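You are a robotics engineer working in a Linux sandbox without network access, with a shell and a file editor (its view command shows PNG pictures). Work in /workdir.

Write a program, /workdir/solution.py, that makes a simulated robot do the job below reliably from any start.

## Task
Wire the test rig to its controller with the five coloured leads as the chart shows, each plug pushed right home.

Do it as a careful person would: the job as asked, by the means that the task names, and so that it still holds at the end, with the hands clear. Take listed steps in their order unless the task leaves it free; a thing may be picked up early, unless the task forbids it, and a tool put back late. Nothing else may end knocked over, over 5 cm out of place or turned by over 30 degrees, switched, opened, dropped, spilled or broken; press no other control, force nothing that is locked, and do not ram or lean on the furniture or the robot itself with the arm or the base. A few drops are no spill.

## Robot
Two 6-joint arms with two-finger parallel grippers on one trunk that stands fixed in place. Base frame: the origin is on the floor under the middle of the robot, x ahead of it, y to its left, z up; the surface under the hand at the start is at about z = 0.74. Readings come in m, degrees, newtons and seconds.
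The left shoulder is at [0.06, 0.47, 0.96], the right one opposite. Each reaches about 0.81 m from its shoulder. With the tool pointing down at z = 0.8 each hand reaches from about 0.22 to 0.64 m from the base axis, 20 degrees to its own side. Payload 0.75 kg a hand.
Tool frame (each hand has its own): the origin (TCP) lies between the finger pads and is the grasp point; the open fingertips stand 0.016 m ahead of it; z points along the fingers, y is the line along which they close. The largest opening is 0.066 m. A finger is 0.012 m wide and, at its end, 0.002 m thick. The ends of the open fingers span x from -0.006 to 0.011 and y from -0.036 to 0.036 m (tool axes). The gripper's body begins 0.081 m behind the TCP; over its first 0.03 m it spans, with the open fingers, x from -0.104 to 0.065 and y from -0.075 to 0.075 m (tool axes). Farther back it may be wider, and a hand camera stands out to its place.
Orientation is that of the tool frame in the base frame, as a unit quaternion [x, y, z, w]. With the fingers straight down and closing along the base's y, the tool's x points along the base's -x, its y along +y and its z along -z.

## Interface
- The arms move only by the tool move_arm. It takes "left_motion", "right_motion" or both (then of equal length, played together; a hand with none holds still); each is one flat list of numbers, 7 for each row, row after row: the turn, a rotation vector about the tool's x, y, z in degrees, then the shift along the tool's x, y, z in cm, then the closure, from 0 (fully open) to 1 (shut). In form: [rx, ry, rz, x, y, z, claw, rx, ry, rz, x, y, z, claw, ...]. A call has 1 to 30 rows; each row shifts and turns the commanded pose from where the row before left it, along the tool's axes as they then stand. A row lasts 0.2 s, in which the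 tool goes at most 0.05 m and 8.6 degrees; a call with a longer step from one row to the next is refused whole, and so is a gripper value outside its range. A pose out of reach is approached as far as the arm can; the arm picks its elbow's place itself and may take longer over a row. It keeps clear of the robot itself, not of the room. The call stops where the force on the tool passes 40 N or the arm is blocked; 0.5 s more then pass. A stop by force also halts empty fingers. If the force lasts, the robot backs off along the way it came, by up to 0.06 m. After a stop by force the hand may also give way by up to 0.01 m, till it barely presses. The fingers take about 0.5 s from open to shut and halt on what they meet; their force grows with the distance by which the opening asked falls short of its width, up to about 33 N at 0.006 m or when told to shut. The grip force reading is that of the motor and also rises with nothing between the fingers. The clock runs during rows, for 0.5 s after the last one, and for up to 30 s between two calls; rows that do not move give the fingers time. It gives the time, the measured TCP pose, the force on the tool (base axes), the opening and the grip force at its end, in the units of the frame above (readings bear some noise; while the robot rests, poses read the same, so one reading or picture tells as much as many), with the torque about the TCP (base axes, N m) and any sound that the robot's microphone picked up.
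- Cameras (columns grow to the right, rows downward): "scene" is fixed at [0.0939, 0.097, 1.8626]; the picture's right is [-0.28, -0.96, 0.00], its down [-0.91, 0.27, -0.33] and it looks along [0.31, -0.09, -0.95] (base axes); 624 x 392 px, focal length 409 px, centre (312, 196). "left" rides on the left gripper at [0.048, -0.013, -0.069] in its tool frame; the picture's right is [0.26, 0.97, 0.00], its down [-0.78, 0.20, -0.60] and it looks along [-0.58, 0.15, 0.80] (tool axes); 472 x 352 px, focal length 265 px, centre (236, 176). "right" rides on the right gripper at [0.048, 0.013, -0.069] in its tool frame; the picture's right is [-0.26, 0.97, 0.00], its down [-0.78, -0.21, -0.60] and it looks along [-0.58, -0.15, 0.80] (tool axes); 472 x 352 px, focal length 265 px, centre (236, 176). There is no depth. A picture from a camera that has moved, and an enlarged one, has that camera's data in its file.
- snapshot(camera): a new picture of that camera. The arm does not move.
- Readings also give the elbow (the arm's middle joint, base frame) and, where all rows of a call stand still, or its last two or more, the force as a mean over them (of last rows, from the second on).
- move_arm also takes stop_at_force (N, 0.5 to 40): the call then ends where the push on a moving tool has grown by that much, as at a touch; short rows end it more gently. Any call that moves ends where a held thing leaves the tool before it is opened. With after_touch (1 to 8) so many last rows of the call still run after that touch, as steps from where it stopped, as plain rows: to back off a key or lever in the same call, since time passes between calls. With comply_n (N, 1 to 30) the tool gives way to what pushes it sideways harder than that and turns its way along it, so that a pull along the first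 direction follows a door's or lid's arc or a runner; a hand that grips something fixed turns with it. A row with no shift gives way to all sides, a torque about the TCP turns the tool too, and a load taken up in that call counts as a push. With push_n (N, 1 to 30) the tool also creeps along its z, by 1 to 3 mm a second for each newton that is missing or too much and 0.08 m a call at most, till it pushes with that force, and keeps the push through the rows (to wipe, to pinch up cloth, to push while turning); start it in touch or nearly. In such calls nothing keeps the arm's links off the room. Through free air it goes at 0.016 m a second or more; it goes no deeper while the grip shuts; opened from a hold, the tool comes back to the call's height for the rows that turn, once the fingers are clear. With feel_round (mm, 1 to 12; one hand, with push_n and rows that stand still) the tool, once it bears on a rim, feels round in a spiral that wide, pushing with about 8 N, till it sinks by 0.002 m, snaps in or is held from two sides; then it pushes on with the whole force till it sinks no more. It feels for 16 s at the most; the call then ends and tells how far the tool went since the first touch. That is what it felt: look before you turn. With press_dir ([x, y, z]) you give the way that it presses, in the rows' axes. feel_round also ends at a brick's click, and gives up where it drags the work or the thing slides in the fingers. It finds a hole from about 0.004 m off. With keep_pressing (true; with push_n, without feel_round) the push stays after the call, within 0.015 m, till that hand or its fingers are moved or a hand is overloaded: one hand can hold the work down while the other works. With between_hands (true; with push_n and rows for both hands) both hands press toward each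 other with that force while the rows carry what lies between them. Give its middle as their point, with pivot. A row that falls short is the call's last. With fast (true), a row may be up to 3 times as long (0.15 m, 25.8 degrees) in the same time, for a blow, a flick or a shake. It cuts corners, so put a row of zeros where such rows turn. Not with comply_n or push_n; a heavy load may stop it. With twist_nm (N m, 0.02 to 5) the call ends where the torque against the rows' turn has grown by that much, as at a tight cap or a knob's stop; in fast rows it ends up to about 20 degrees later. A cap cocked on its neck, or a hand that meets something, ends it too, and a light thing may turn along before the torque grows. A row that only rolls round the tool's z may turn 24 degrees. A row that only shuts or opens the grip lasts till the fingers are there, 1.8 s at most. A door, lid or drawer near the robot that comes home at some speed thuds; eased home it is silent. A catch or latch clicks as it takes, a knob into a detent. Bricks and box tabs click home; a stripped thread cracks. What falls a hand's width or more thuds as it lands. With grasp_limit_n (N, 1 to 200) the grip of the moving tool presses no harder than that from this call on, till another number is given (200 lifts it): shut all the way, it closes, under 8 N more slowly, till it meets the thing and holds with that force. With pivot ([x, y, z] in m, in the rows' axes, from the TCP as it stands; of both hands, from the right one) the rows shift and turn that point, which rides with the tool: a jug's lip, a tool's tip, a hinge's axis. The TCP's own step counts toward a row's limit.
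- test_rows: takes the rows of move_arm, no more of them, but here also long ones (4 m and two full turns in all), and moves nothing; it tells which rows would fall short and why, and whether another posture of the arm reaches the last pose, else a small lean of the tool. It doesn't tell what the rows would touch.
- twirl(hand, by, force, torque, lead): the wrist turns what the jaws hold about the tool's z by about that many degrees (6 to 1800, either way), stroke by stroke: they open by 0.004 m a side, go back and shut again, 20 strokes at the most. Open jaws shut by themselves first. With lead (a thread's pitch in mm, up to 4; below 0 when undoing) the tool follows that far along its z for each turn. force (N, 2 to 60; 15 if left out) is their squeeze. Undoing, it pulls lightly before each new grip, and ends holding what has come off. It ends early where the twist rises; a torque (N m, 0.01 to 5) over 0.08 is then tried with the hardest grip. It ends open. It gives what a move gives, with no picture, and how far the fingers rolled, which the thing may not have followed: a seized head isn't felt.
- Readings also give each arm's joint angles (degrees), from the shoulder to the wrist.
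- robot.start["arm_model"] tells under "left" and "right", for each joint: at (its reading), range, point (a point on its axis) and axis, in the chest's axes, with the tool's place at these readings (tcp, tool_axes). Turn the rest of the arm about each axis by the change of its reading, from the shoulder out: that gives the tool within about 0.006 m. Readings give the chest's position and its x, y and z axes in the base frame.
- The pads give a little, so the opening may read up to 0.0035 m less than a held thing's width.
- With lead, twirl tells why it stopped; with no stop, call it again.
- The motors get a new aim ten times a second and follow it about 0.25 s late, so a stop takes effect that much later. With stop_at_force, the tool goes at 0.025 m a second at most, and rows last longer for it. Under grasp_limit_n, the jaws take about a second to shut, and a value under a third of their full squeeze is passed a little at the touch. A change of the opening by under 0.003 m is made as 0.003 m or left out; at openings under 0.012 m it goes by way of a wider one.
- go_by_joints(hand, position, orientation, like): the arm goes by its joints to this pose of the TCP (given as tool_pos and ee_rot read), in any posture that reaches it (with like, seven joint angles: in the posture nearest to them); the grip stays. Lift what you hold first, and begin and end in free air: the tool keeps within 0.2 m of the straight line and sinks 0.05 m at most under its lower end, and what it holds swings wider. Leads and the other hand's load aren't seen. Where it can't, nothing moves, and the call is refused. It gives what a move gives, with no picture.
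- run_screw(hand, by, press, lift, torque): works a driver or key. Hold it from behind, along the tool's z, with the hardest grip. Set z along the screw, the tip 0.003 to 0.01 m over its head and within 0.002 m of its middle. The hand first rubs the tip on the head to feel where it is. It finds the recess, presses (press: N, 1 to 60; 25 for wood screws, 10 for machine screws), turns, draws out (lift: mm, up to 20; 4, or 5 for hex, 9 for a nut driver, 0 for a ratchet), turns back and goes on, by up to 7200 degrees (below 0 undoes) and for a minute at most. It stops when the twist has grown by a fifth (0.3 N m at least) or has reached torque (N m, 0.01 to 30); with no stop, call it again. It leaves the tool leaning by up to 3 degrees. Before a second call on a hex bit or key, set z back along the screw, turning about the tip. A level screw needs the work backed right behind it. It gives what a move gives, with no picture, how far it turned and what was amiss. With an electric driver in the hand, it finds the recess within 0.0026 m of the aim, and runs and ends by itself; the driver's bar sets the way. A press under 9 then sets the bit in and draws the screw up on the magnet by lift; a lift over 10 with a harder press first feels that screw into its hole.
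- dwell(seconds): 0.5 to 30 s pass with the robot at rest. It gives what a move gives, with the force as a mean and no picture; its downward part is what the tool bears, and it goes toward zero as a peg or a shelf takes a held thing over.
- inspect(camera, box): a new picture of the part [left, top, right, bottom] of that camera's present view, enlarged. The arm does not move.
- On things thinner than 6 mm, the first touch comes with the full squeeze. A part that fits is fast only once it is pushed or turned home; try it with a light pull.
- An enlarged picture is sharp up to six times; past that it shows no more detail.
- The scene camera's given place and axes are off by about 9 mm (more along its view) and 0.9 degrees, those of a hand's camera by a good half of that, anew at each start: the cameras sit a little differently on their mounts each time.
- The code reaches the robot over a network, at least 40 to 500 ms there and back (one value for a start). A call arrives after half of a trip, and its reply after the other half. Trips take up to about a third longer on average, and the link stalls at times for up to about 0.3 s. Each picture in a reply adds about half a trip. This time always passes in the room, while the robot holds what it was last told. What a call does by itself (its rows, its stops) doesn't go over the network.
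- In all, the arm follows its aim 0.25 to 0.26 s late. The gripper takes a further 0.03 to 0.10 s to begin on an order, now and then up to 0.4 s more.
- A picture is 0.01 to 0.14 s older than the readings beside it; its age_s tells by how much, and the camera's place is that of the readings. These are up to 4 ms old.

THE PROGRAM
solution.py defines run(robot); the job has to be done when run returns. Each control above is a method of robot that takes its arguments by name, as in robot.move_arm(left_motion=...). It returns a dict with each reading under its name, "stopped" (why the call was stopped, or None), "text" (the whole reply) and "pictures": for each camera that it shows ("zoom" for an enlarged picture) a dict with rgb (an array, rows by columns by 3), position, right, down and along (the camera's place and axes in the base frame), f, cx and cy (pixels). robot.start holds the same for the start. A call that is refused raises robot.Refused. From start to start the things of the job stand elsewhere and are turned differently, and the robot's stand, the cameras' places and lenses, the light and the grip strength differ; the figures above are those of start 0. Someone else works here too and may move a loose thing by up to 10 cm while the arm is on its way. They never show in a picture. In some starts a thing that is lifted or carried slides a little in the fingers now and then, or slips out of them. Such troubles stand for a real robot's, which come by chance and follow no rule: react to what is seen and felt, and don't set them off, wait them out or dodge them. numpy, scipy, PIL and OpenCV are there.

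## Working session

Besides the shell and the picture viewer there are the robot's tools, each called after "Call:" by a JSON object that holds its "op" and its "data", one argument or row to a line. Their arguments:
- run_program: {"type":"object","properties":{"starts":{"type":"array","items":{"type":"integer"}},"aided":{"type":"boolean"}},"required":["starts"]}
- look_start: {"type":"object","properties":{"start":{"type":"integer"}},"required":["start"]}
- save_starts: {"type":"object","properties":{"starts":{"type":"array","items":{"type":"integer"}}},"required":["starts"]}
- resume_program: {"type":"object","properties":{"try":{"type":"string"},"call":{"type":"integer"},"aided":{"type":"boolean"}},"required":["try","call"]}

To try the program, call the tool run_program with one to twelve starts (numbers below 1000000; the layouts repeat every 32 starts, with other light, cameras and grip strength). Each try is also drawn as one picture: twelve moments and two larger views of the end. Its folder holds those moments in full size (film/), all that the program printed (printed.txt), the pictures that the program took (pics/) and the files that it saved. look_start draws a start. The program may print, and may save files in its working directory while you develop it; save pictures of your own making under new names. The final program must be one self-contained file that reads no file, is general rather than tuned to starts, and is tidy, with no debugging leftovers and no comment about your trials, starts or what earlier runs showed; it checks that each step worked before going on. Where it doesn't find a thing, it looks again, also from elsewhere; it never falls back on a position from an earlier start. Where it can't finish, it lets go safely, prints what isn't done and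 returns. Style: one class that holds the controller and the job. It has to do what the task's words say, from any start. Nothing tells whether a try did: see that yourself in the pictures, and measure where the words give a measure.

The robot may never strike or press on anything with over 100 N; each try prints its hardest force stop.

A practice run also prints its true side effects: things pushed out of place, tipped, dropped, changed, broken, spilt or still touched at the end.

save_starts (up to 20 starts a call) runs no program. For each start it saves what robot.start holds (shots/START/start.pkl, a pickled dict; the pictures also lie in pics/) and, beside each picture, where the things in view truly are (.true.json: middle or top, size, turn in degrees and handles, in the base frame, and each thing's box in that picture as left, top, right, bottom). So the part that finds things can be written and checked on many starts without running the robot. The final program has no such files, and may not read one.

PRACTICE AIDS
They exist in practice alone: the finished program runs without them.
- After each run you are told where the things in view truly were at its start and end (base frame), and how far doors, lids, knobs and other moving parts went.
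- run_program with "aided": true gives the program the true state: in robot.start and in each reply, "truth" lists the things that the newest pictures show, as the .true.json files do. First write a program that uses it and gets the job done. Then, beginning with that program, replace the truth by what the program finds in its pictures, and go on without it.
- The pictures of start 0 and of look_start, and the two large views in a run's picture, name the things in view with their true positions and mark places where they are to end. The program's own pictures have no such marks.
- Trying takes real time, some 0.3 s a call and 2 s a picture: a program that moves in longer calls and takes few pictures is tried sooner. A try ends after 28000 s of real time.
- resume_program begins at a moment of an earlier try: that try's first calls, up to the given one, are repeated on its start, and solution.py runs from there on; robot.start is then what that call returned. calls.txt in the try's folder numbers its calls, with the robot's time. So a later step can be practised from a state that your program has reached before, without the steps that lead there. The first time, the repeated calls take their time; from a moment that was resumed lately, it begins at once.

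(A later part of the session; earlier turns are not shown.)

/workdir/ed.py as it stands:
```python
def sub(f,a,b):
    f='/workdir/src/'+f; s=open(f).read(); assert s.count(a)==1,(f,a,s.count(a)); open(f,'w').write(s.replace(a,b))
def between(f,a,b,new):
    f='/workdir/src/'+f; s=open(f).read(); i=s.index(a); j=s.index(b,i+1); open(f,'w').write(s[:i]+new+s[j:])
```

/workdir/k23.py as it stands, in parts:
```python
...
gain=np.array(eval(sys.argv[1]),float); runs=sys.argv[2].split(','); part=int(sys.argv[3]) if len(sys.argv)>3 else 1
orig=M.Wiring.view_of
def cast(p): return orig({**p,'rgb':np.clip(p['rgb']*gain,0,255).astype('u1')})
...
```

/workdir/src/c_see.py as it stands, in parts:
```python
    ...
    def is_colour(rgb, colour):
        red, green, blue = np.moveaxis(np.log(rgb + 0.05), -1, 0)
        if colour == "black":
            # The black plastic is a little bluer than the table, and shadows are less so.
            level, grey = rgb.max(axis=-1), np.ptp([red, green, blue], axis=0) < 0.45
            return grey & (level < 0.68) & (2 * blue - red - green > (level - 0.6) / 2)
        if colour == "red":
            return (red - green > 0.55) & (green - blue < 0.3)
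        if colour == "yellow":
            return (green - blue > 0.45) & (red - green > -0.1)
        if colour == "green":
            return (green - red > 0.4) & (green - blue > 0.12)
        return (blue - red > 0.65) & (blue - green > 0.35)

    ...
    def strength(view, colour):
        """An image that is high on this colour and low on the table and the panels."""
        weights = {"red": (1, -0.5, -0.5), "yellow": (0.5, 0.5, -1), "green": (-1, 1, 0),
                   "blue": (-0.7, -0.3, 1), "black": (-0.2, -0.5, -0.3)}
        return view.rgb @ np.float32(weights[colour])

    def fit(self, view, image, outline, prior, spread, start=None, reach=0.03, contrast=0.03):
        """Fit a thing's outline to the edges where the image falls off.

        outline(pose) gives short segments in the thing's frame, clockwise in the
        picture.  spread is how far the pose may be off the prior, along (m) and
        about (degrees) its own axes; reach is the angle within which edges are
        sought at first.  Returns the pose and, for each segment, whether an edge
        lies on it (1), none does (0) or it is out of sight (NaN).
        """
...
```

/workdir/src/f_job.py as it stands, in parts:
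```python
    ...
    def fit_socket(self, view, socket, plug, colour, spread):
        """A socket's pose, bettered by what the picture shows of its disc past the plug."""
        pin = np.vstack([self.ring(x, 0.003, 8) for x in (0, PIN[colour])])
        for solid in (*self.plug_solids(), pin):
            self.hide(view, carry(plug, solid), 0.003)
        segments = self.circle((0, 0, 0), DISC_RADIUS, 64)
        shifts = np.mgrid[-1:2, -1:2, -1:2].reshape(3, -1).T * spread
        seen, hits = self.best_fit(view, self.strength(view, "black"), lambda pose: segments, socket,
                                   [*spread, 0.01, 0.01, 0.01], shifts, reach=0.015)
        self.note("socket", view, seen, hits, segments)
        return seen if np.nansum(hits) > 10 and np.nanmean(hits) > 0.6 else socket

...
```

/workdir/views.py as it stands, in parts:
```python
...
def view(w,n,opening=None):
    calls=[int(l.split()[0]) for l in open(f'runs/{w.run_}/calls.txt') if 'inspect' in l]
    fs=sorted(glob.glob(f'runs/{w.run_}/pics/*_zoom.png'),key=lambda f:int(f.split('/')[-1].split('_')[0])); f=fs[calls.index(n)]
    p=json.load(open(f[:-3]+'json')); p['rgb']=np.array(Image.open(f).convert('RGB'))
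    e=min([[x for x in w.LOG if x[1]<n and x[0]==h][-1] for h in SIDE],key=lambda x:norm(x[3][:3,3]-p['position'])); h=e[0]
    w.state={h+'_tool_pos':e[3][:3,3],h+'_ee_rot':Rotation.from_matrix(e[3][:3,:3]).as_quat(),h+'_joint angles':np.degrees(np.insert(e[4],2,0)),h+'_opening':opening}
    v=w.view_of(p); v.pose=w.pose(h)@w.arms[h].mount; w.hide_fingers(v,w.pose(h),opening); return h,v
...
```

View /workdir/v/m.png

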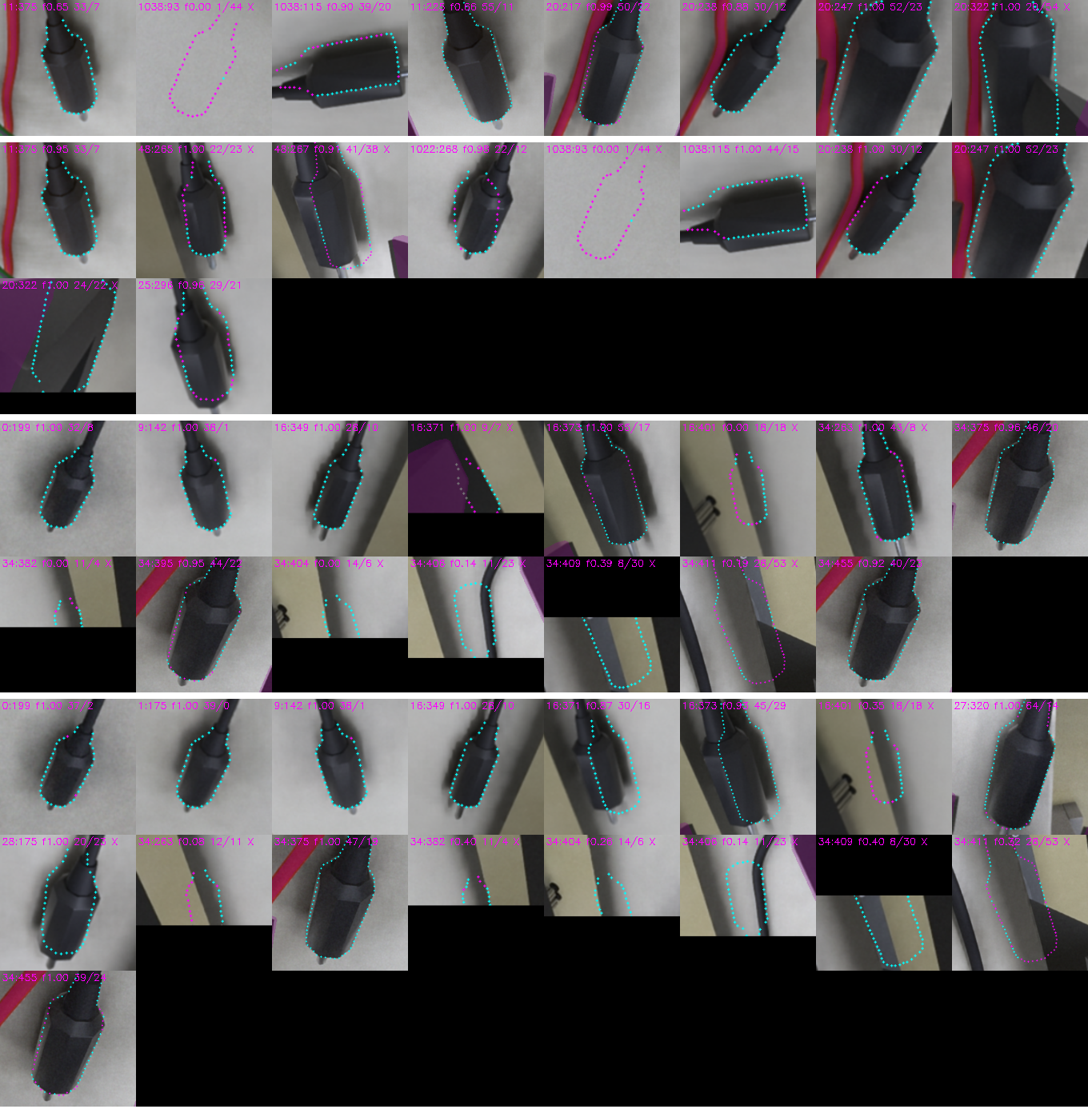

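```bash
cd /workdir && python3 - <<'EOF'
from ed import *
sub('c_see.py','return grey & (level < 0.68) & (2 * blue - red - green > (level - 0.6) / 2)','return grey & (level < 0.55) & (2 * blue - red - green > np.minimum(level - 0.33, 0))')
between('c_see.py','''        """An image that is high on this colour''','    def fit(self','''        """An image that is high on this colour and low on the table and the panels."""
        weights = {"red": (1, -0.5, -0.5), "yellow": (0.5, 0.5, -1), "green": (-1, 1, 0), "blue": (-0.7, -0.3, 1),
                   "black": (-0.2, -0.5, -0.3), "dark": (-0.2, -0.5, -0.3)}
        image = view.rgb @ np.float32(weights[colour])
        if colour == "black":
            image += HUE * np.clip(view.rgb @ np.float32((-1, -1, 2)), -CL, CL)
        return image

''')
import re
for f in ('d_find.py','f_job.py'):
    s=open('src/'+f).read(); print(s.count('self.strength(view, "black")')); open('src/'+f,'w').write(s.replace('self.strength(view, "black")','self.strength(view, "dark")'))
EOF
sed -i 's/^orig=M.Wiring.view_of/M.HUE,M.CL=eval(os.environ.get("HUE","0,0")); orig=M.Wiring.view_of/' k23.py
R1=$(ls runs | grep -E "^02[12]_" | grep -v "021_start2$" | tr '\n' ',' | sed 's/,$//'); R2=$(ls runs | grep -E "^0(26|30)_" | tr '\n' ',' | sed 's/,$//')
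export ONLY=black UPTO=480
for H in 2,.06 4,.06; do export HUE=$H; (python3 k23.py 1,1,1 $R1 1 v/a1$H.png >/tmp/a.txt & python3 k23.py 1,1,1 $R2 1 v/a2$H.png > /tmp/b.txt; wait); cat /tmp/a.txt /tmp/b.txt; done
```

```text
2
1
black 111 z [745.9 747.3 750. ] hit [0.35 0.75 0.92] moved [ 0.6  5.4 98.8] fail 8 filled [0.   0.92 1.  ]
15
black 144 z [745.4 747.  749.8] hit [0.28 0.79 0.91] moved [0.4 1.3 8.3] fail 2 filled [0.   0.92 1.  ]
7
black 111 z [745.9 747.  749.9] hit [0.39 0.74 0.88] moved [ 0.8  3.7 80.5] fail 7 filled [0.   0.93 0.99]
15
black 144 z [745.1 747.  749.2] hit [0.35 0.78 0.89] moved [ 0.8  2.3 24.9] fail 2 filled [0.   0.92 1.  ]
10
```

```bash
cd /workdir && ls && wc -l src/*.py && cat src/a_head.py src/b_arm.py
```

```text
base.py
black_views.pkl
dev.py
ed.py
ef.py
fing.py
k1.py
k10.py
k11.py
k12.py
k13.py
k14.py
k15.py
k16.py
k17.py
k18.py
k19.py
k2.py
k20.py
k21.py
k22.py
k23.py
k24.py
k25.py
k26.py
k27.py
k28.py
k3.py
k4.py
k5.py
k6.py
k7.py
k8.py
k9.py
kin.py
lay.pkl
lay.py
lg.py
mk.py
mock.py
mont.py
mv.py
pan.pkl
paneldim.py
pics
plugdim.py
reach.pkl
rec.py
runs
scans.pkl
sheet.py
sheet2.py
shots
solution.py
src
src_v1
src_v2
src_v3
src_v4
src_v5
start0
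t1.py
t2.py
t3.py
t4.py
t5.py
t6.py
t7.py
t8.py
t9.py
u.py
v
views.py
w10.pkl
x.py
x1.py
x10.py
x2.py
x3.py
x4.py
x5.py
x6.py
x7.py
x7h.py
x8.py
x9.py
  139 src/a_head.py
  194 src/b_arm.py
  199 src/c_see.py
  149 src/d_find.py
   61 src/e_job.py
  708 src/f_job.py
 1450 total
"""Wire the test rig to its controller with the five coloured leads.

The scene camera shows where the boxes and the loose plugs lie.  Each hand
camera is calibrated on its own fingers and then measures plugs and sockets by
fitting their outlines.  The left hand serves the rig, the right hand the
controller.  Lengths are in metres; poses are 4 x 4 matrices in the base frame.
"""
from copy import deepcopy
from itertools import combinations, permutations, product
from types import SimpleNamespace

import cv2
import numpy as np
from scipy.optimize import least_squares
from scipy.spatial.transform import Rotation

TABLE = 0.74
SIDE = {"left": 1.0, "right": -1.0}
OTHER = {"left": "right", "right": "left"}
JOINTS = [0, 1, 3, 4, 5, 6]
# Where the full turn begins within which each joint's angle is counted; the wrist never goes the long way round.
WINDOWS = np.radians([-180, -180, -180, -180, -180, -125])
# The angle by which a joint trails its command, and how it grows for each metre of reach.
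FRICTION = np.radians([0.15, 0.4, 0.33, 0, 0.18, 0])
FRICTION_PER_REACH = np.radians([0, 1.15, 0, 0, 0, 0])
# The joints' stiffness in N m per radian.
STIFFNESS = np.array([150.0, 105.0, 225.0, 80.0, 90.0, 20.0])
MOST_SAG = np.array([0.02] * 3 + [0.05] * 3)
# The most that the joints' friction alone shows as a force, in newtons.
MOST_FRICTION = 19.0

# A plug's frame: origin in the middle of its front face, x along the pin.
PLUG_RADIUS, PLUG_BODY, PLUG_LENGTH, CORD_LENGTH = 0.0074, 0.0275, 0.041, 0.63
PIN = {"red": 0.014, "black": 0.014, "yellow": 0.009, "green": 0.009, "blue": 0.009}
# What a lying plug looks like from above: ranges in mm along and across it from its body's middle,
# and how much its colour there speaks for it.  They are the body, the cord, and the table around them.
PLUG_PATTERN = (((-14, 14), (-9, 6.5), 1.0), ((-36, -17), (-9, 2), 0.3), ((-22, 22), (10.5, 15), -1.2),
                ((-36, -24), (5.5, 10), -0.4), ((20, 34), (-9, 6), -0.6))
CHART = {"red": (0, 0), "black": (1, 1), "yellow": (2, 3), "green": (3, 4), "blue": (4, 2)}

# A box's frame: origin in the middle of its front bottom edge, x into the box.
RIG = dict(name="rig", width=0.39, depth=0.17, height=0.085, socket_height=0.05,
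           sockets=(0.155, 0.09, 0.0, -0.075, -0.15), machinery=(0.04, 0.21))
CONTROLLER = dict(name="controller", width=0.34, depth=0.16, height=0.125, socket_height=0.05,
                  sockets=(0.13, 0.07, -0.01, -0.07, -0.13), machinery=(0.14, 0.3))
BOX_SPACING = 0.421
DISC_RADIUS = 0.0115

# Corners of a finger in the tool frame, y counted outward from its pad.
TIP_BACK, TIP_OUTER, TIP_FRONT = (0.008, 0, 0.016), (0.008, 0.0019, 0.016), (-0.0018, 0, 0.016)
RIDGE_BACK, RIDGE_FRONT = (0.014, 0.015, -0.014), (-0.0127, 0.003, -0.014)
KNUCKLE = ((0.02, 0.028, -0.044), (0.03, 0.006, -0.044), (-0.0236, 0.006, -0.044),
           (0.026, 0.03, -0.06), (0.026, 0.007, -0.06), (-0.02, 0.007, -0.06))
HEEL = (0.011, 0.0019, 0.016)
FULL_OPENING = 0.066
# Edges of the gripper's rail, housing and camera, as x, half width and z.
BODY = ((-0.025, 0.076, -0.078), (0.025, 0.076, -0.078), (-0.025, 0.076, -0.1), (0.025, 0.076, -0.1),
        (-0.104, 0.04, -0.1), (-0.113, 0.04, -0.123), (-0.06, 0.04, -0.09), (0.066, 0.035, -0.06))

# The robot keeps its hands out of the space behind this x and below this z.
TRUNK = (0.172, 0.93)

TILT = 25.0
# How far behind a plug's face the fingers may take it, with the openings that they then read.
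ON_BODY, ON_SLEEVE = (0.0135, 0.0165), (0.002, 0.009)
FIRM_PLACE = 0.016
GRIP_PLACES = {FIRM_PLACE: ON_BODY, 0.008: ON_BODY, 0.024: ON_BODY, 0.043: ON_SLEEVE}
# The steps, in newtons, by which a plug is pushed home, and those for one that has resisted.
PUSHES, FIRM_PUSHES = (2, 6, 9, 12, 14, 16, 18, 20, 22), (2, 6, 9, 12, 30)
HOME_GAP = 0.0018


def frame(position=(0, 0, 0), rotation=None):
    pose = np.eye(4)
    pose[:3, 3] = position
    if rotation is not None:
        pose[:3, :3] = rotation
    return pose


def turn(axes, *degrees):
    """The pose turned about its own axes, one after the other."""
    angles = degrees if len(degrees) > 1 else degrees[0]
    return frame(rotation=Rotation.from_euler(axes.upper(), angles, degrees=True).as_matrix())


def carry(pose, points):
    return np.asarray(points) @ pose[:3, :3].T + pose[:3, 3]


def gap(goal, pose):
    """Shift and rotation vector, in base axes, that take pose to goal."""
    spin = Rotation.from_matrix(goal[:3, :3] @ pose[:3, :3].T).as_rotvec()
    return np.r_[goal[:3, 3] - pose[:3, 3], spin]


def nudge(pose, change):
    """The inverse of gap."""
    spin = Rotation.from_rotvec(change[3:]).as_matrix()
    return frame(pose[:3, 3] + change[:3], spin @ pose[:3, :3])


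def is_close(goal, pose, distance, degrees):
    way = gap(goal, pose)
    return norm(way[:3]) < distance and norm(way[3:]) < np.radians(degrees)


def heading(pose):
    return np.degrees(np.arctan2(pose[1, 0], pose[0, 0]))


def attitude(tilt, roll=0.0):
    """The tool's axes in the frame of a plug that it holds from above."""
    return turn("xy", roll, 180.0 - tilt)


def hovering(tool):
    """The pose from which the hand camera looks at what the tool is to grip."""
    return tool @ frame((0.025, 0, -0.085))


inverse = np.linalg.inv
norm = np.linalg.norm


class Wiring:
    def __init__(self, robot):
        self.robot = robot
        self.state = robot.start
        self.arms = {hand: self.describe_arm(hand) for hand in SIDE}
        self.boxes = {"left": SimpleNamespace(**RIG, surveyed=False),
                      "right": SimpleNamespace(**CONTROLLER, surveyed=False)}
        self.scene = self.view_of(robot.start["pictures"]["scene"])
        # How far each plug that is in its socket stands out, by hand and colour.
        self.plugged = {}
        self.table = None
        self.troubles = []
        self.shunned = []

    def describe_arm(self, hand):
        start = self.robot.start
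        model = {key: np.array(value) for key, value in start["arm_model"][hand].items()}
        chest = frame(start["chest position"], np.transpose(start["chest axes"]))
        axes = model["axis"][JOINTS] @ chest[:3, :3].T
        picture = self.view_of(start["pictures"][hand])
        reading = self.reading(hand)
        return SimpleNamespace(
            axes=axes / norm(axes, axis=1)[:, None], points=carry(chest, model["point"][JOINTS]),
            rest=np.radians(model["at"][JOINTS]), limits=np.radians(model["range"][JOINTS]), tool=reading,
            offsets=np.zeros(6), aim=reading, lead=np.zeros(6), sag=np.zeros(6), claw=0.0, load=None,
            lens=picture, mount=inverse(reading) @ picture.pose)

    def reading(self, hand):
        rotation = Rotation.from_quat(self.state[hand + "_ee_rot"]).as_matrix()
        return frame(self.state[hand + "_tool_pos"], rotation)

    def pose(self, hand):
        """The tool's true pose: its reading, corrected for the joints' offsets."""
        return self.correction(hand, self.joints(hand), self.arms[hand].offsets) @ self.reading(hand)

    def correction(self, hand, angles, offsets):
        return self.forward(hand, angles + offsets)[0] @ inverse(self.forward(hand, angles)[0])

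    def opening(self, hand):
        return self.state[hand + "_opening"]

    def force(self, hand):
        return np.array(self.state[hand + "_ft_force"])

    def joints(self, hand):
        return np.radians(self.state[hand + "_joint angles"])[JOINTS]

    def forward(self, hand, angles):
        """The tool's pose and Jacobian at these joint angles."""
        arm, link, lines = self.arms[hand], np.eye(4), []
        spins = Rotation.from_rotvec(arm.axes * (angles - arm.rest)[:, None]).as_matrix()
        for axis, point, spin in zip(arm.axes, arm.points, spins):
            lines.append((link[:3, :3] @ axis, carry(link, point)))
            link = link @ frame(point - spin @ point, spin)
        tool = link @ arm.tool
        axes, points = np.swapaxes(lines, 0, 1)
        return tool, np.hstack([np.cross(axes, tool[:3, 3] - points), axes]).T

    def solve(self, hand, pose, angles):
        """Joint angles near the given ones that reach the pose, or None."""
        for _ in range(30):
            tool, jacobian = self.forward(hand, angles)
            miss = gap(pose, tool)
            if np.abs(miss).max() < 3e-5:
                return angles
            step = np.linalg.solve(jacobian.T @ jacobian + 1e-6 * np.eye(6), jacobian.T @ miss)
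            angles = angles + step * min(1.0, 0.4 / np.abs(step).max())
        return None

    def posture(self, hand, pose, near=None):
        """Joint readings that reach a true pose, or None.

        A short way from the readings given as near, the arm keeps its posture;
        elsewhere it takes the one whose wrist is not flipped.
        """
        arm = self.arms[hand]
        if near is not None and is_close(pose, self.forward(hand, near + arm.offsets)[0], 0.06, 25):
            angles = self.solve(hand, pose, near + arm.offsets)
            if angles is not None:
                return angles - arm.offsets
        angles = self.solve(hand, pose, arm.rest)
        if angles is None:
            return None
        if angles[4] < 0:
            angles = angles * (1, 1, 1, 1, -1, 1) + np.radians([0, 0, 0, 180, 0, 180])
        return (angles - arm.offsets - WINDOWS) % (2 * np.pi) + WINDOWS

    def spare_reach(self, hand, pose):
        """How many degrees the joints stay off their ends and singularities at this pose."""
        angles, limits = self.posture(hand, pose), self.arms[hand].limits
        if angles is None:
            return -90.0
        spare = np.degrees(np.minimum(angles - limits[:, 0], limits[:, 1] - angles).min())
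        return min(spare, (np.degrees(angles[2]) - 25) / 2, np.degrees(angles[4]) - 4)

    def aims_between(self, hand, start, end, count, push):
        """Commands that take the tool straight between two postures, the wrist turning evenly.

        Each joint's command leads it by what its friction and its share of the push take.
        """
        arm, aims, last = self.arms[hand], [], start
        first, final = (self.forward(hand, angles)[0][:3, 3] for angles in (start, end))
        for share in np.arange(1, count + 1) / count:
            angles, point = start + share * (end - start), first + share * (final - first)
            for _ in range(4):
                tool, jacobian = self.forward(hand, angles)
                angles[:3] += np.linalg.solve(jacobian[:3, :3], point - tool[:3, 3])
            step, give, last = (angles - last) * count, 0.0, angles
            if push is not None:
                step = np.linalg.lstsq(jacobian, np.r_[push / norm(push), 0, 0, 0], rcond=0.01)[0]
                give = jacobian.T @ np.r_[push, np.cross(0.012 * tool[:3, 2], push)] / STIFFNESS
            friction = FRICTION + FRICTION_PER_REACH * norm((point - arm.points[1])[:2])
            arm.lead = np.where(np.abs(step) > 0.001, np.sign(step) * friction, arm.lead)
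            aims.append(nudge(tool, arm.sag + jacobian @ (arm.lead + give)))
        return aims

    def rows_to(self, hand, aims, stride):
        """Rows that take the commanded pose through these poses."""
        arm, rows = self.arms[hand], []
        for aim in aims:
            whole = gap(aim, arm.aim)
            count = max(1, int(np.ceil(max(norm(whole[:3]) / stride, norm(whole[3:]) / 0.145))))
            for _ in range(count):
                back = arm.aim[:3, :3].T / count
                row = [*np.degrees(back @ whole[3:]), *(100 * back @ whole[:3]), arm.claw]
                arm.aim = nudge(arm.aim, whole / count)
                rows.append([float(value) for value in row])
        return rows

    def play(self, rows):
        """Send rows to one or both hands; returns why they were stopped, or None."""
        for first in range(0, max(map(len, rows.values())), 30):
            motions = {hand + "_motion": sum(own[first:first + 30], []) for hand, own in rows.items()}
            self.state = self.robot.move_arm(**motions)
            if self.state["stopped"]:
                for hand in rows:
                    self.drop_aim(hand)
                return self.state["stopped"]
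        return None

    def drop_aim(self, hand):
        """Take the commanded pose to be the measured one."""
        arm = self.arms[hand]
        arm.aim, arm.lead, arm.sag = self.reading(hand), np.zeros(6), np.zeros(6)

    def gauge_sag(self, hand):
        """See how far the arm rests off its command."""
        arm = self.arms[hand]
        sag = gap(arm.aim, self.reading(hand)) - self.forward(hand, self.joints(hand))[1] @ arm.lead
        arm.sag = np.clip(sag, -MOST_SAG, MOST_SAG)
        # Only a load could hold it farther off, so without one the robot has cut the command short.
        if np.any(arm.sag != sag) and norm(self.force(hand)) < MOST_FRICTION:
            self.note("RESYNC", hand, sag, self.force(hand) / 1000)
            self.drop_aim(hand)

    def still(self, hand):
        return [0.0] * 6 + [self.arms[hand].claw]

    def drive(self, ways, stride=0.04, push=None):
        """Take each hand through its poses, in step; returns why they were stopped, or None."""
        starts, rows, legs = {}, {hand: [] for hand in ways}, []
        for hand in ways:
            if push is None:
                self.gauge_sag(hand)
            starts[hand] = self.posture(hand, self.pose(hand), self.joints(hand))
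        for poses in zip(*ways.values()):
            ends = {hand: self.posture(hand, pose, starts[hand]) for hand, pose in zip(ways, poses)}
            if any(angles is None for angles in (*starts.values(), *ends.values())):
                return "a pose is out of reach"
            ends = {hand: np.clip(ends[hand], *(self.arms[hand].limits + (0.04, -0.04)).T) for hand in ways}
            legs.append({hand: (starts[hand], ends[hand]) for hand in ways})
            starts = ends
        for leg in legs:
            count = max(self.steps(hand, *leg[hand], stride) for hand in ways)
            for hand in ways:
                aims = self.aims_between(hand, *leg[hand], count, push)
                rows[hand] += self.rows_to(hand, aims, min(1.5 * stride, 0.049))
            length = max(map(len, rows.values())) + (count > 3 and leg is legs[-1])
            for hand, own in rows.items():
                own += [self.still(hand)] * (length - len(own))
        return self.play(rows)

    def steps(self, hand, start, end, stride):
        way = gap(self.forward(hand, end)[0], self.forward(hand, start)[0])
        return 1 + int(max(norm(way[:3]) / stride, norm(way[3:]) / 0.125, np.abs(end - start).max() / 0.16))

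    def move_hands(self, ways, stride=0.04):
        stopped = self.drive(ways, stride)
        if stopped:
            raise RuntimeError(stopped)

    def move(self, hand, *poses, stride=0.04):
        self.move_hands({hand: poses}, stride)

    def settle(self, hand, goal, within, tries):
        """Work the tool onto the goal, unless it bears on the table."""
        for _ in range(tries):
            if not is_close(goal, self.pose(hand), within, 1.0) and self.force(hand)[2] < 15:
                self.move(hand, goal, stride=0.012)

    def set_claw(self, hand, opening):
        """Set the opening that the fingers take during the next move."""
        self.arms[hand].claw = float(np.clip(1 - opening / FULL_OPENING, 0, 1))

    def set_opening(self, hand, opening):
        self.set_claw(hand, opening)
        self.play({hand: [self.still(hand)]})
```

```bash
cd /workdir && cat src/c_see.py
```

```text
    # -------------------------------------------------------------- pictures

    @staticmethod
    def view_of(picture):
        """A picture with its camera, coloured so that the table and panels read 1, 1, 1."""
        axes = np.column_stack([picture["right"], picture["down"], picture["along"]])
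        rgb = picture["rgb"].astype(np.float32) + 1
        pixels = rgb[::4, ::4].reshape(-1, 3)
        darkest = pixels.min(axis=1)
        bright = np.median(pixels[darkest >= np.percentile(darkest, 70)], axis=0)
        pale = pixels[np.ptp(np.log(pixels / bright), axis=1) < 0.4]
        level = pale.mean(axis=1)
        lit = level > 0.65 * np.percentile(level, 90)
        # Pixels that are burnt out tell nothing of the hue.
        sound = lit & (pale.max(axis=1) < 250)
        hue = np.median((pale / level[:, None])[sound if sound.sum() > 30 else lit], axis=0)
        white = hue * np.median(level[lit])
        return SimpleNamespace(
            rgb=cv2.GaussianBlur(rgb / white, (0, 0), 0.7), hidden=np.zeros(rgb.shape[:2], np.uint8),
            pose=frame(picture["position"], Rotation.from_matrix(axes).as_matrix()),
            focal=picture["f"], centre=np.array([picture["cx"], picture["cy"]]),
            size=np.array(rgb.shape[1::-1]))

    def look(self, camera, at=None):
        """A new picture, enlarged to just take in the given points if there are any."""
        arm = self.arms.get(camera)
        lens = SimpleNamespace(**vars(arm.lens if arm else self.scene))
        if arm:
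            lens.pose = self.pose(camera) @ arm.mount
        if at is None:
            reply, name = self.robot.snapshot(camera=camera), camera
        else:
            pixels = np.clip(self.project(lens, at), 0, lens.size)
            half = lens.size * np.clip((np.ptp(pixels, axis=0) / lens.size).max(), 0.2, 1) / 2
            middle = np.clip((pixels.min(axis=0) + pixels.max(axis=0)) / 2, half, lens.size - half)
            box = [int(round(value)) for value in (*(middle - half), *(middle + half))]
            reply, name = self.robot.inspect(camera=camera, box=box), "zoom"
        self.state = {**self.state, **reply}
        view = self.view_of(reply["pictures"][name])
        view.pose = self.pose(camera) @ arm.mount if arm else lens.pose
        if arm:
            self.hide_fingers(view, self.pose(camera), self.opening(camera))
        return view

    @staticmethod
    def project(view, points):
        local = carry(inverse(view.pose), points)
        return view.centre + view.focal * local[..., :2] / np.maximum(local[..., 2:], 1e-3)

    @staticmethod
    def sample(image, pixels, outside=np.nan):
        grid = np.clip(pixels - 0.5, -9, 9999).astype(np.float32).reshape(len(pixels), -1, 2)
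        values = cv2.remap(image, grid, None, cv2.INTER_LINEAR, borderValue=(outside,) * 4)
        return values.reshape(pixels.shape[:-1] + image.shape[2:])

    def hide(self, view, corners, margin=0.0):
        """Mark a convex solid as something that the picture cannot see past."""
        hull = cv2.convexHull(np.clip(self.project(view, corners), -9999, 9999).astype(np.int32))
        cv2.fillConvexPoly(view.hidden, hull, 1)
        cv2.polylines(view.hidden, [hull], True, 1, 1 + int(2 * margin * view.focal))

    @staticmethod
    def finger(corners, side, opening):
        return (np.array(corners) + (0, opening / 2, 0)) * (1, side, 1)

    def hide_fingers(self, view, tool, opening):
        for side in (-1, 1):
            corners = self.finger((TIP_BACK, TIP_OUTER, TIP_FRONT, *KNUCKLE), side, opening)
            self.hide(view, carry(tool, corners), margin=0.007)

    def flatten(self, view, points):
        """The picture's colours at a grid of points; NaN where it does not show them."""
        pixels = self.project(view, points)
        rgb = self.sample(view.rgb, pixels)
        rgb[self.sample(view.hidden, pixels, 1) > 0] = np.nan
        return rgb

    @staticmethod
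    def is_colour(rgb, colour):
        red, green, blue = np.moveaxis(np.log(rgb + 0.05), -1, 0)
        if colour == "black":
            # The black plastic is a little bluer than the table, and shadows are less so.
            level, grey = rgb.max(axis=-1), np.ptp([red, green, blue], axis=0) < 0.45
            return grey & (level < 0.55) & (2 * blue - red - green > np.minimum(level - 0.33, 0))
        if colour == "red":
            return (red - green > 0.55) & (green - blue < 0.3)
        if colour == "yellow":
            return (green - blue > 0.45) & (red - green > -0.1)
        if colour == "green":
            return (green - red > 0.4) & (green - blue > 0.12)
        return (blue - red > 0.65) & (blue - green > 0.35)

    @staticmethod
    def strength(view, colour):
        """An image that is high on this colour and low on the table and the panels."""
        weights = {"red": (1, -0.5, -0.5), "yellow": (0.5, 0.5, -1), "green": (-1, 1, 0), "blue": (-0.7, -0.3, 1),
                   "black": (-0.2, -0.5, -0.3), "dark": (-0.2, -0.5, -0.3)}
        image = view.rgb @ np.float32(weights[colour])
        if colour == "black":
            image += HUE * np.clip(view.rgb @ np.float32((-1, -1, 2)), -CL, CL)
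        return image

    def fit(self, view, image, outline, prior, spread, start=None, reach=0.03, contrast=0.03):
        """Fit a thing's outline to the edges where the image falls off.

        outline(pose) gives short segments in the thing's frame, clockwise in the
        picture.  spread is how far the pose may be off the prior, along (m) and
        about (degrees) its own axes; reach is the angle within which edges are
        sought at first.  Returns the pose and, for each segment, whether an edge
        lies on it (1), none does (0) or it is out of sight (NaN).
        """
        pose = prior if start is None else start
        stiffness = 1 / np.r_[spread[:3], np.radians(spread[3:])] ** 2
        noise = 0.25 + view.focal / 2000
        for radius in np.geomspace(max(reach * view.focal, 4 * noise), 4 * noise, 6):
            segments = outline(pose)
            points = segments.mean(axis=1)
            ends = self.project(view, carry(pose, segments))
            along = ends[:, 1] - ends[:, 0]
            normals = along[:, ::-1] * (1, -1) / (norm(along, axis=1)[:, None] + 1e-9)
            pixels = self.project(view, carry(pose, points))
            edges, found, seen = self.find_edges(view, image, pixels, normals, radius, contrast)
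            for _ in range(3):
                local = carry(inverse(view.pose) @ pose, points)
                misses = np.sum((self.project(view, carry(pose, points)) - edges) * normals, axis=1)
                slope = np.c_[normals, -np.sum(normals * local[:, :2], axis=1) / local[:, 2]]
                slope = (slope * view.focal / local[:, 2:]) @ view.pose[:3, :3].T @ pose[:3, :3]
                jacobian = np.c_[slope, np.cross(points, slope)]
                weights = found / (1 + (3 * misses / radius) ** 2) / (radius / 2) ** 2
                drift = (gap(pose, prior).reshape(2, 3) @ pose[:3, :3]).ravel()
                step = np.linalg.solve((jacobian.T * weights) @ jacobian + np.diag(stiffness),
                                       -jacobian.T @ (weights * misses) - stiffness * drift)
                pose = nudge(pose, (step.reshape(2, 3) @ pose[:3, :3].T).ravel())
        return pose, np.where(seen, found & (np.abs(misses) < 2.5 * noise), np.nan)

    def find_edges(self, view, image, pixels, normals, radius, contrast):
        """The steepest fall of the image along each normal, within the radius."""
        offsets = np.arange(-np.ceil(radius) - 1.5, np.ceil(radius) + 2, 0.5)
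        lines = pixels[:, None] + offsets[:, None] * normals[:, None]
        profile = self.sample(image, lines)
        profile[self.sample(view.hidden, lines, 1) > 0] = np.nan
        fall = np.nan_to_num(profile[:, :-4] - profile[:, 4:])
        offsets = offsets[2:-2]
        best = 1 + np.argmax((fall * np.exp(-0.5 * (offsets / radius) ** 2))[:, 1:-1], axis=1)
        before, peak, after = (fall[np.arange(len(fall)), best + k] for k in (-1, 0, 1))
        fine = np.clip((before - after) / np.minimum(2 * (before + after - 2 * peak), -1e-6), -1, 1)
        edges = pixels + (offsets[best] + fine / 2)[:, None] * normals
        middle = profile.shape[1] // 2
        seen = ~np.isnan(profile[:, middle - 4:middle + 5]).any(axis=1)
        return edges, (peak > contrast) & (before != 0) & (after != 0), seen

    def best_fit(self, view, image, outline, prior, spread, shifts, **options):
        """The fit with the most edges, from starts shifted along the prior's axes."""
        fits = [self.fit(view, image, outline, prior, spread, prior @ frame(shift), **options)
                for shift in shifts]
        return max(fits, key=lambda fit: np.nansum(fit[1]))

    @staticmethod
    def split(start, end, count):
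        points = np.linspace(start, end, count + 1)
        return np.stack([points[:-1], points[1:]], axis=1)

    @staticmethod
    def ring(x, radius, count):
        """Points round the x axis, clockwise when seen along it."""
        angles = (np.arange(count) + 0.5) * 2 * np.pi / count
        return np.c_[np.full(count, x), radius * np.cos(angles), radius * np.sin(angles)]

    def circle(self, centre, radius, count):
        points = self.ring(0.0, radius / np.cos(np.pi / count), count) + centre
        return np.stack([points, np.roll(points, -1, axis=0)], axis=1)

    def plug_solids(self):
        corner = 1 / np.cos(np.pi / 8)
        body = [(0.0, PLUG_RADIUS), (-PLUG_BODY, PLUG_RADIUS), (-PLUG_BODY - 0.003, 0.005)]
        sleeve = [(-PLUG_BODY - 0.003, 0.0045), (-PLUG_LENGTH, 0.0028)]
        return (np.vstack([self.ring(x, radius * corner, 8) for x, radius in body]),
                np.vstack([self.ring(x, radius, 16) for x, radius in sleeve]))

    def plug_outline(self, view):
        solids = self.plug_solids()

        def outline(pose):
            pixels = [self.project(view, carry(pose, solid)).astype(np.float32) for solid in solids]
            hulls = [cv2.convexHull(own, returnPoints=False)[:, 0] for own in pixels]
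            segments = []
            for own, other in ((0, 1), (1, 0)):
                for a, b in zip(hulls[own], np.roll(hulls[own], -1)):
                    if max(solids[own][[a, b], 0]) < -PLUG_LENGTH + 0.001:
                        continue
                    count = int(norm(pixels[own][a] - pixels[own][b]) / view.focal / 0.011 + 0.5)
                    pieces = self.split(solids[own][a], solids[own][b], count)
                    middles = self.split(pixels[own][a], pixels[own][b], count).mean(axis=1)
                    cover = pixels[other][hulls[other]]
                    segments += [piece for piece, middle in zip(pieces, middles.tolist())
                                 if cv2.pointPolygonTest(cover, middle, True) < -1]
            return np.array(segments or np.zeros((1, 2, 3)))
        return outline
```

```bash
cd /workdir && cat src/d_find.py src/e_job.py
```

```text
    # --------------------------------------------------------------- finding

    def calibrate_camera(self, hand, view):
        """Find the hand camera's true place on the gripper from its open fingers; returns whether it did."""
        segments = []
        for side in (-1, 1):
            back, outer, front, ridge_back, ridge_front = self.finger(
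                (TIP_BACK, TIP_OUTER, TIP_FRONT, RIDGE_BACK, RIDGE_FRONT), side, self.opening(hand))
            lines = [self.split(outer, ridge_back, 20)[1:], self.split(front, back, 10)[2:-2],
                     self.split(ridge_front, front, 20)[:-1]]
            segments.append(np.vstack(lines)[:, ::side])
        segments = np.vstack(segments)
        view.hidden[:] = 0
        shifts = np.mgrid[-2:3, -2:3, -2:3].reshape(3, -1).T * 0.006
        tool, hits = self.best_fit(view, self.strength(view, "dark"), lambda pose: segments,
                                   self.pose(hand), [0.008] * 3 + [0.3] * 3,
                                   shifts[norm(shifts, axis=1) < 0.0125], reach=0.06)
        if np.nanmean(hits) < 0.75:
            return False
        self.arms[hand].mount = inverse(tool) @ view.pose
        return True

    @staticmethod
    def table_grid(x_range, y_range, height, cell):
        x, y = np.meshgrid(np.arange(*x_range, cell), np.arange(*y_range, cell), indexing="ij")
        return np.stack([x, y, np.full_like(x, height)], axis=-1)

    @staticmethod
    def blobs(mask, width, bridge=1):
        """The parts of a mask that are at least so many cells wide, largest first."""
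        mask = mask.astype(np.uint8)
        for kind, size in ((cv2.MORPH_CLOSE, bridge), (cv2.MORPH_OPEN, width)):
            mask = cv2.morphologyEx(mask, kind, cv2.getStructuringElement(cv2.MORPH_ELLIPSE, (size, size)))
        count, labels, stats, _ = cv2.connectedComponentsWithStats(mask)
        return [labels == k for k in sorted(range(1, count), key=lambda k: -stats[k, 4])]

    def find_boxes(self, view):
        """Place the controller by its teal lid, and the rig roughly beside it; returns whether it did."""
        box, cell = self.boxes["right"], 0.002
        grid = self.table_grid((0.3, 0.95), (-0.7, 0.7), TABLE + box.height, cell)
        red, green, blue = np.moveaxis(self.flatten(view, grid), -1, 0)
        teal = (blue > 1.35 * red) & (green > 1.2 * red) & (green < 0.7)
        for lid in self.blobs(teal, 15, bridge=9)[:3]:
            points = grid[lid][:, :2]
            far = [points[points[:, 1] == y, 0].max() for y in np.unique(points[:, 1])]
            across = np.unique(points[:, 1])
            if not (0.9 < np.ptp(across) / box.width < 1.2 and 0.85 < lid.sum() * cell ** 2 / box.width / box.depth < 1.3):
                continue
            yaw = -np.degrees(np.arctan(np.polyfit(across[25:-25], far[25:-25], 1)[0]))
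            local = points @ turn("z", yaw)[:2, :2]
            low, high = np.percentile(local, [1, 99], axis=0)
            # The box's teal flank shows on the side toward the camera, so the other side counts.
            seen_from_left = view.pose[1, 3] > points[:, 1].mean()
            middle = low[1] + 0.49 * box.width if seen_from_left else high[1] - 0.49 * box.width
            box.pose = turn("z", yaw) @ frame((high[0] - 0.99 * box.depth, middle, TABLE))
            self.boxes["left"].pose = box.pose @ frame((0, BOX_SPACING, 0))
            return True
        return False

    def socket(self, hand, index):
        box = self.boxes[hand]
        return box.pose @ frame((0, box.sockets[index], box.socket_height))

    def discs_in(self, view, plane):
        """Where dark discs of a socket's size show near a plane's y axis, in its frame."""
        y, z = np.meshgrid(np.arange(-0.2, 0.2, 0.001), np.arange(-0.06, 0.06, 0.001), indexing="ij")
        grid = np.stack([0 * y, y, z], axis=-1)
        grey = np.log(self.flatten(view, carry(plane, grid))[..., 1] + 0.1)
        inner, outer = ([np.roll(grey, step, axis=(0, 1))
                         for step in np.round(self.ring(0, radius, 16)[:, 1:]).astype(int)]
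                        for radius in (7.5, 15))
        rims = np.sort(np.nan_to_num(np.subtract(outer, inner)), axis=0)[3]
        return [grid[blob].mean(axis=0) for blob in self.blobs(rims > 0.08, 3)]

    def fit_panel(self, hand, view, index, spread):
        """A socket's pose, from the outlines of all the sockets in the picture."""
        box, prior = self.boxes[hand], self.socket(hand, index)
        centres = np.array([(0, y - box.sockets[index], 0) for y in box.sockets])
        segments = np.vstack([self.circle(centre, DISC_RADIUS, 32) for centre in centres])
        discs = self.discs_in(view, prior)
        shifts = [disc - centre for disc in discs for centre in centres if norm(disc - centre) < 2 * spread]
        if not shifts:
            return None
        sketch = np.zeros(view.hidden.shape, np.float32)
        for disc in discs:
            rim = carry(prior, self.ring(0, DISC_RADIUS, 24) + disc)
            cv2.fillConvexPoly(sketch, self.project(view, rim).astype(np.int32), 1.0)
        spreads, fits = [spread] * 3 + [4] * 3, []
        for shift in shifts:
            pose = prior @ frame(shift)
            for image, reach in ((cv2.blur(sketch, (3, 3)), 0.08), (self.strength(view, "dark"), 0.012)):
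                pose, hits = self.fit(view, image, lambda pose: segments, prior, spreads, pose, reach)
            fits.append((pose, hits))
        pose, hits = max(fits, key=lambda fit: np.nansum(fit[1]))
        counts = np.nansum(hits.reshape(len(centres), -1), axis=1)
        if np.sum(counts > 12) < 3 or np.nanmean(hits) < 0.85:
            return None
        # The red socket tells the row's sockets from one another.
        rgb = self.flatten(view, carry(pose, [self.ring(0, 0.007, 12) + centre for centre in centres]))
        reds = np.sum(rgb[..., 0] > 1.35 * rgb[..., 1], axis=1) > 3
        if reds[1:].any() or not (reds[0] or box.surveyed and counts[0] < 20):
            return None
        return pose

    def on_free_table(self, view, grid):
        """Where the picture shows the table top in front of and beside the boxes."""
        mask = deepcopy(view)
        mask.hidden[:] = 0
        for box in self.boxes.values():
            corners = [(x, y * box.width / 2, z) for x in (0.004, box.depth + 0.1) for y in (-1, 1)
                       for z in (0, box.height)]
            self.hide(mask, carry(box.pose, corners))
        return self.sample(mask.hidden, self.project(view, grid), 1) == 0

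    def plugs_in(self, rgb, grid, colour):
        """Poses of the plugs of this colour in a picture flattened onto the table, best first."""
        unsure = np.isnan(rgb[..., 0]) | self.shows_others(rgb, colour, "black")
        image = cv2.blur(np.where(unsure, 0.25, self.is_colour(rgb, colour)).astype(np.float32), (3, 3))[::2, ::2]
        cells = np.moveaxis(np.mgrid[-19:20, -19:20, :1], 0, -1)[:, :, 0] * 2.0
        yaws, scores = np.arange(0, 360, 7.5), []
        for yaw in yaws:
            x, y, _ = np.moveaxis(carry(turn("z", -yaw), cells), -1, 0)
            kernel = 0
            for (back, front), (inner, outer), weight in PLUG_PATTERN:
                part = np.clip(np.minimum(x - back, front - x) / 2 + 0.5, 0, 1)
                part *= np.clip(np.minimum(np.abs(y) - inner, outer - np.abs(y)) / 2 + 0.5, 0, 1)
                kernel = kernel + weight * part / part.sum()
            scores.append(cv2.filter2D(image, -1, kernel.astype(np.float32), borderType=cv2.BORDER_REPLICATE))
        best, plugs = np.max(scores, axis=0), []
        while best.max() > 0.72 and len(plugs) < 5:
            row, column = np.unravel_index(best.argmax(), best.shape)
            yaw = yaws[np.argmax([score[row, column] for score in scores])]
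            plugs.append(frame(grid[2 * row, 2 * column]) @ turn("z", yaw) @ frame((0.015, 0, 0)))
            cv2.circle(best, (int(column), int(row)), 14, 0, -1)
        return plugs

    def shows_others(self, rgb, *colours):
        return np.any([self.is_colour(rgb, other) for other in PIN if other not in colours], axis=0)

    def leads_in(self, rgb, colour):
        """Where a picture flattened onto the table shows this lead, and how far each place is from the others."""
        own, others = (cv2.morphologyEx(mask.astype(np.uint8), cv2.MORPH_OPEN, np.ones((2, 2)))
                       for mask in (self.is_colour(rgb, colour), self.shows_others(rgb, colour)))
        return own > 0, cv2.distanceTransform(1 - others, cv2.DIST_L2, 3) / np.float32(1000)

    def at(self, image, grid, points, outside):
        """Values of an image of the table at these points."""
        return self.sample(image, (points - grid[0, 0])[..., 1::-1] / 0.001 + 0.5, outside)

    # ------------------------------------------------------------------- job

    def park(self, *hands):
        """Draw the hands back to where they hide nothing from the scene camera."""
        ways = {hand: [frame((x, SIDE[hand] * y, 1.03)) @ attitude(0) for x, y in ((0.2, 0.2), (0.02, 0.17))]
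                for hand in hands if self.reading(hand)[0, 3] > 0.1}
        if ways:
            self.move_hands(ways)

    def unpark(self, *hands):
        ways = {hand: [frame((0.2, SIDE[hand] * 0.2, 1.03)) @ attitude(0)]
                for hand in hands if self.reading(hand)[0, 3] < 0.1}
        if ways:
            self.move_hands(ways)

    def easiest_roll(self, hand, poses, tilt=TILT):
        """The least roll of the tool about these poses' x that leaves the joints room."""
        def merit(roll):
            spare = min(self.spare_reach(hand, pose @ attitude(tilt, roll)) for pose in poses)
            return min(spare, 12) - 0.1 * abs(roll)
        return max(-SIDE[hand] * np.arange(0, 31, 10), key=merit)

    def survey(self, hand):
        """Measure a box's panel from several postures, and with it the joints' offsets."""
        box, sightings = self.boxes[hand], []
        self.unpark(hand)
        stands = [(1, 0.0, 0, 0), (3, 0.0, 0, 25), (2, 0.0, 0, -25), (2, 0.0, 25, 0), (2, 0.0, -25, 0),
                  (1, 0.03, 0, 0), (1, -0.03, 0, 15), (1, 0.06, 0, -15), (3, 0.0, 0, 0), (2, 0.0, 0, 0)]
        for index, aside, yaw, roll in stands:
            back, up = (0.05, 0.085) if box.surveyed else (0.065, 0.11)
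            stand = self.socket(hand, index) @ turn("z", yaw) @ frame((-back, aside, up))
            roll = roll or self.easiest_roll(hand, [stand])
            stand = stand @ frame((0, 0.085 * np.sin(np.radians(-roll)), 0)) @ attitude(TILT, roll)
            if len(sightings) == 4 or self.spare_reach(hand, stand) < 0:
                continue
            self.move(hand, stand)
            socket = self.fit_panel(hand, self.look(hand), index, 0.015 if box.surveyed else 0.035)
            if socket is not None:
                origin = socket @ frame((0, -box.sockets[index], -box.socket_height))
                sightings.append((self.reading(hand), self.joints(hand), inverse(self.pose(hand)) @ origin))
                self.adjust(hand, sightings)
        if len(sightings) < 2:
            raise RuntimeError(f"the {box.name}'s sockets were not found")

    def adjust(self, hand, sightings):
        """The joint offsets and the upright box that agree best with the sightings."""
        def box_at(values):
            return frame(values[6:9]) @ turn("z", values[9])

        def misses(values):
            offsets, own = values[:6], []
            for reading, angles, seen in sightings:
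                tool = self.correction(hand, angles, offsets) @ reading
                miss = gap(box_at(values), tool @ seen)
                own += [miss[:3] / 0.001, miss[3:] / 0.005]
            return np.concatenate([*own, offsets / 0.04, gap(tool, reading)[:3] / 0.005,
                                   [(values[8] - TABLE) / 0.001]])

        box = self.boxes[hand]
        values = least_squares(misses, np.r_[np.zeros(6), box.pose[:3, 3], heading(box.pose)]).x
        self.arms[hand].offsets, box.pose, box.surveyed = values[:6], box_at(values), True
```

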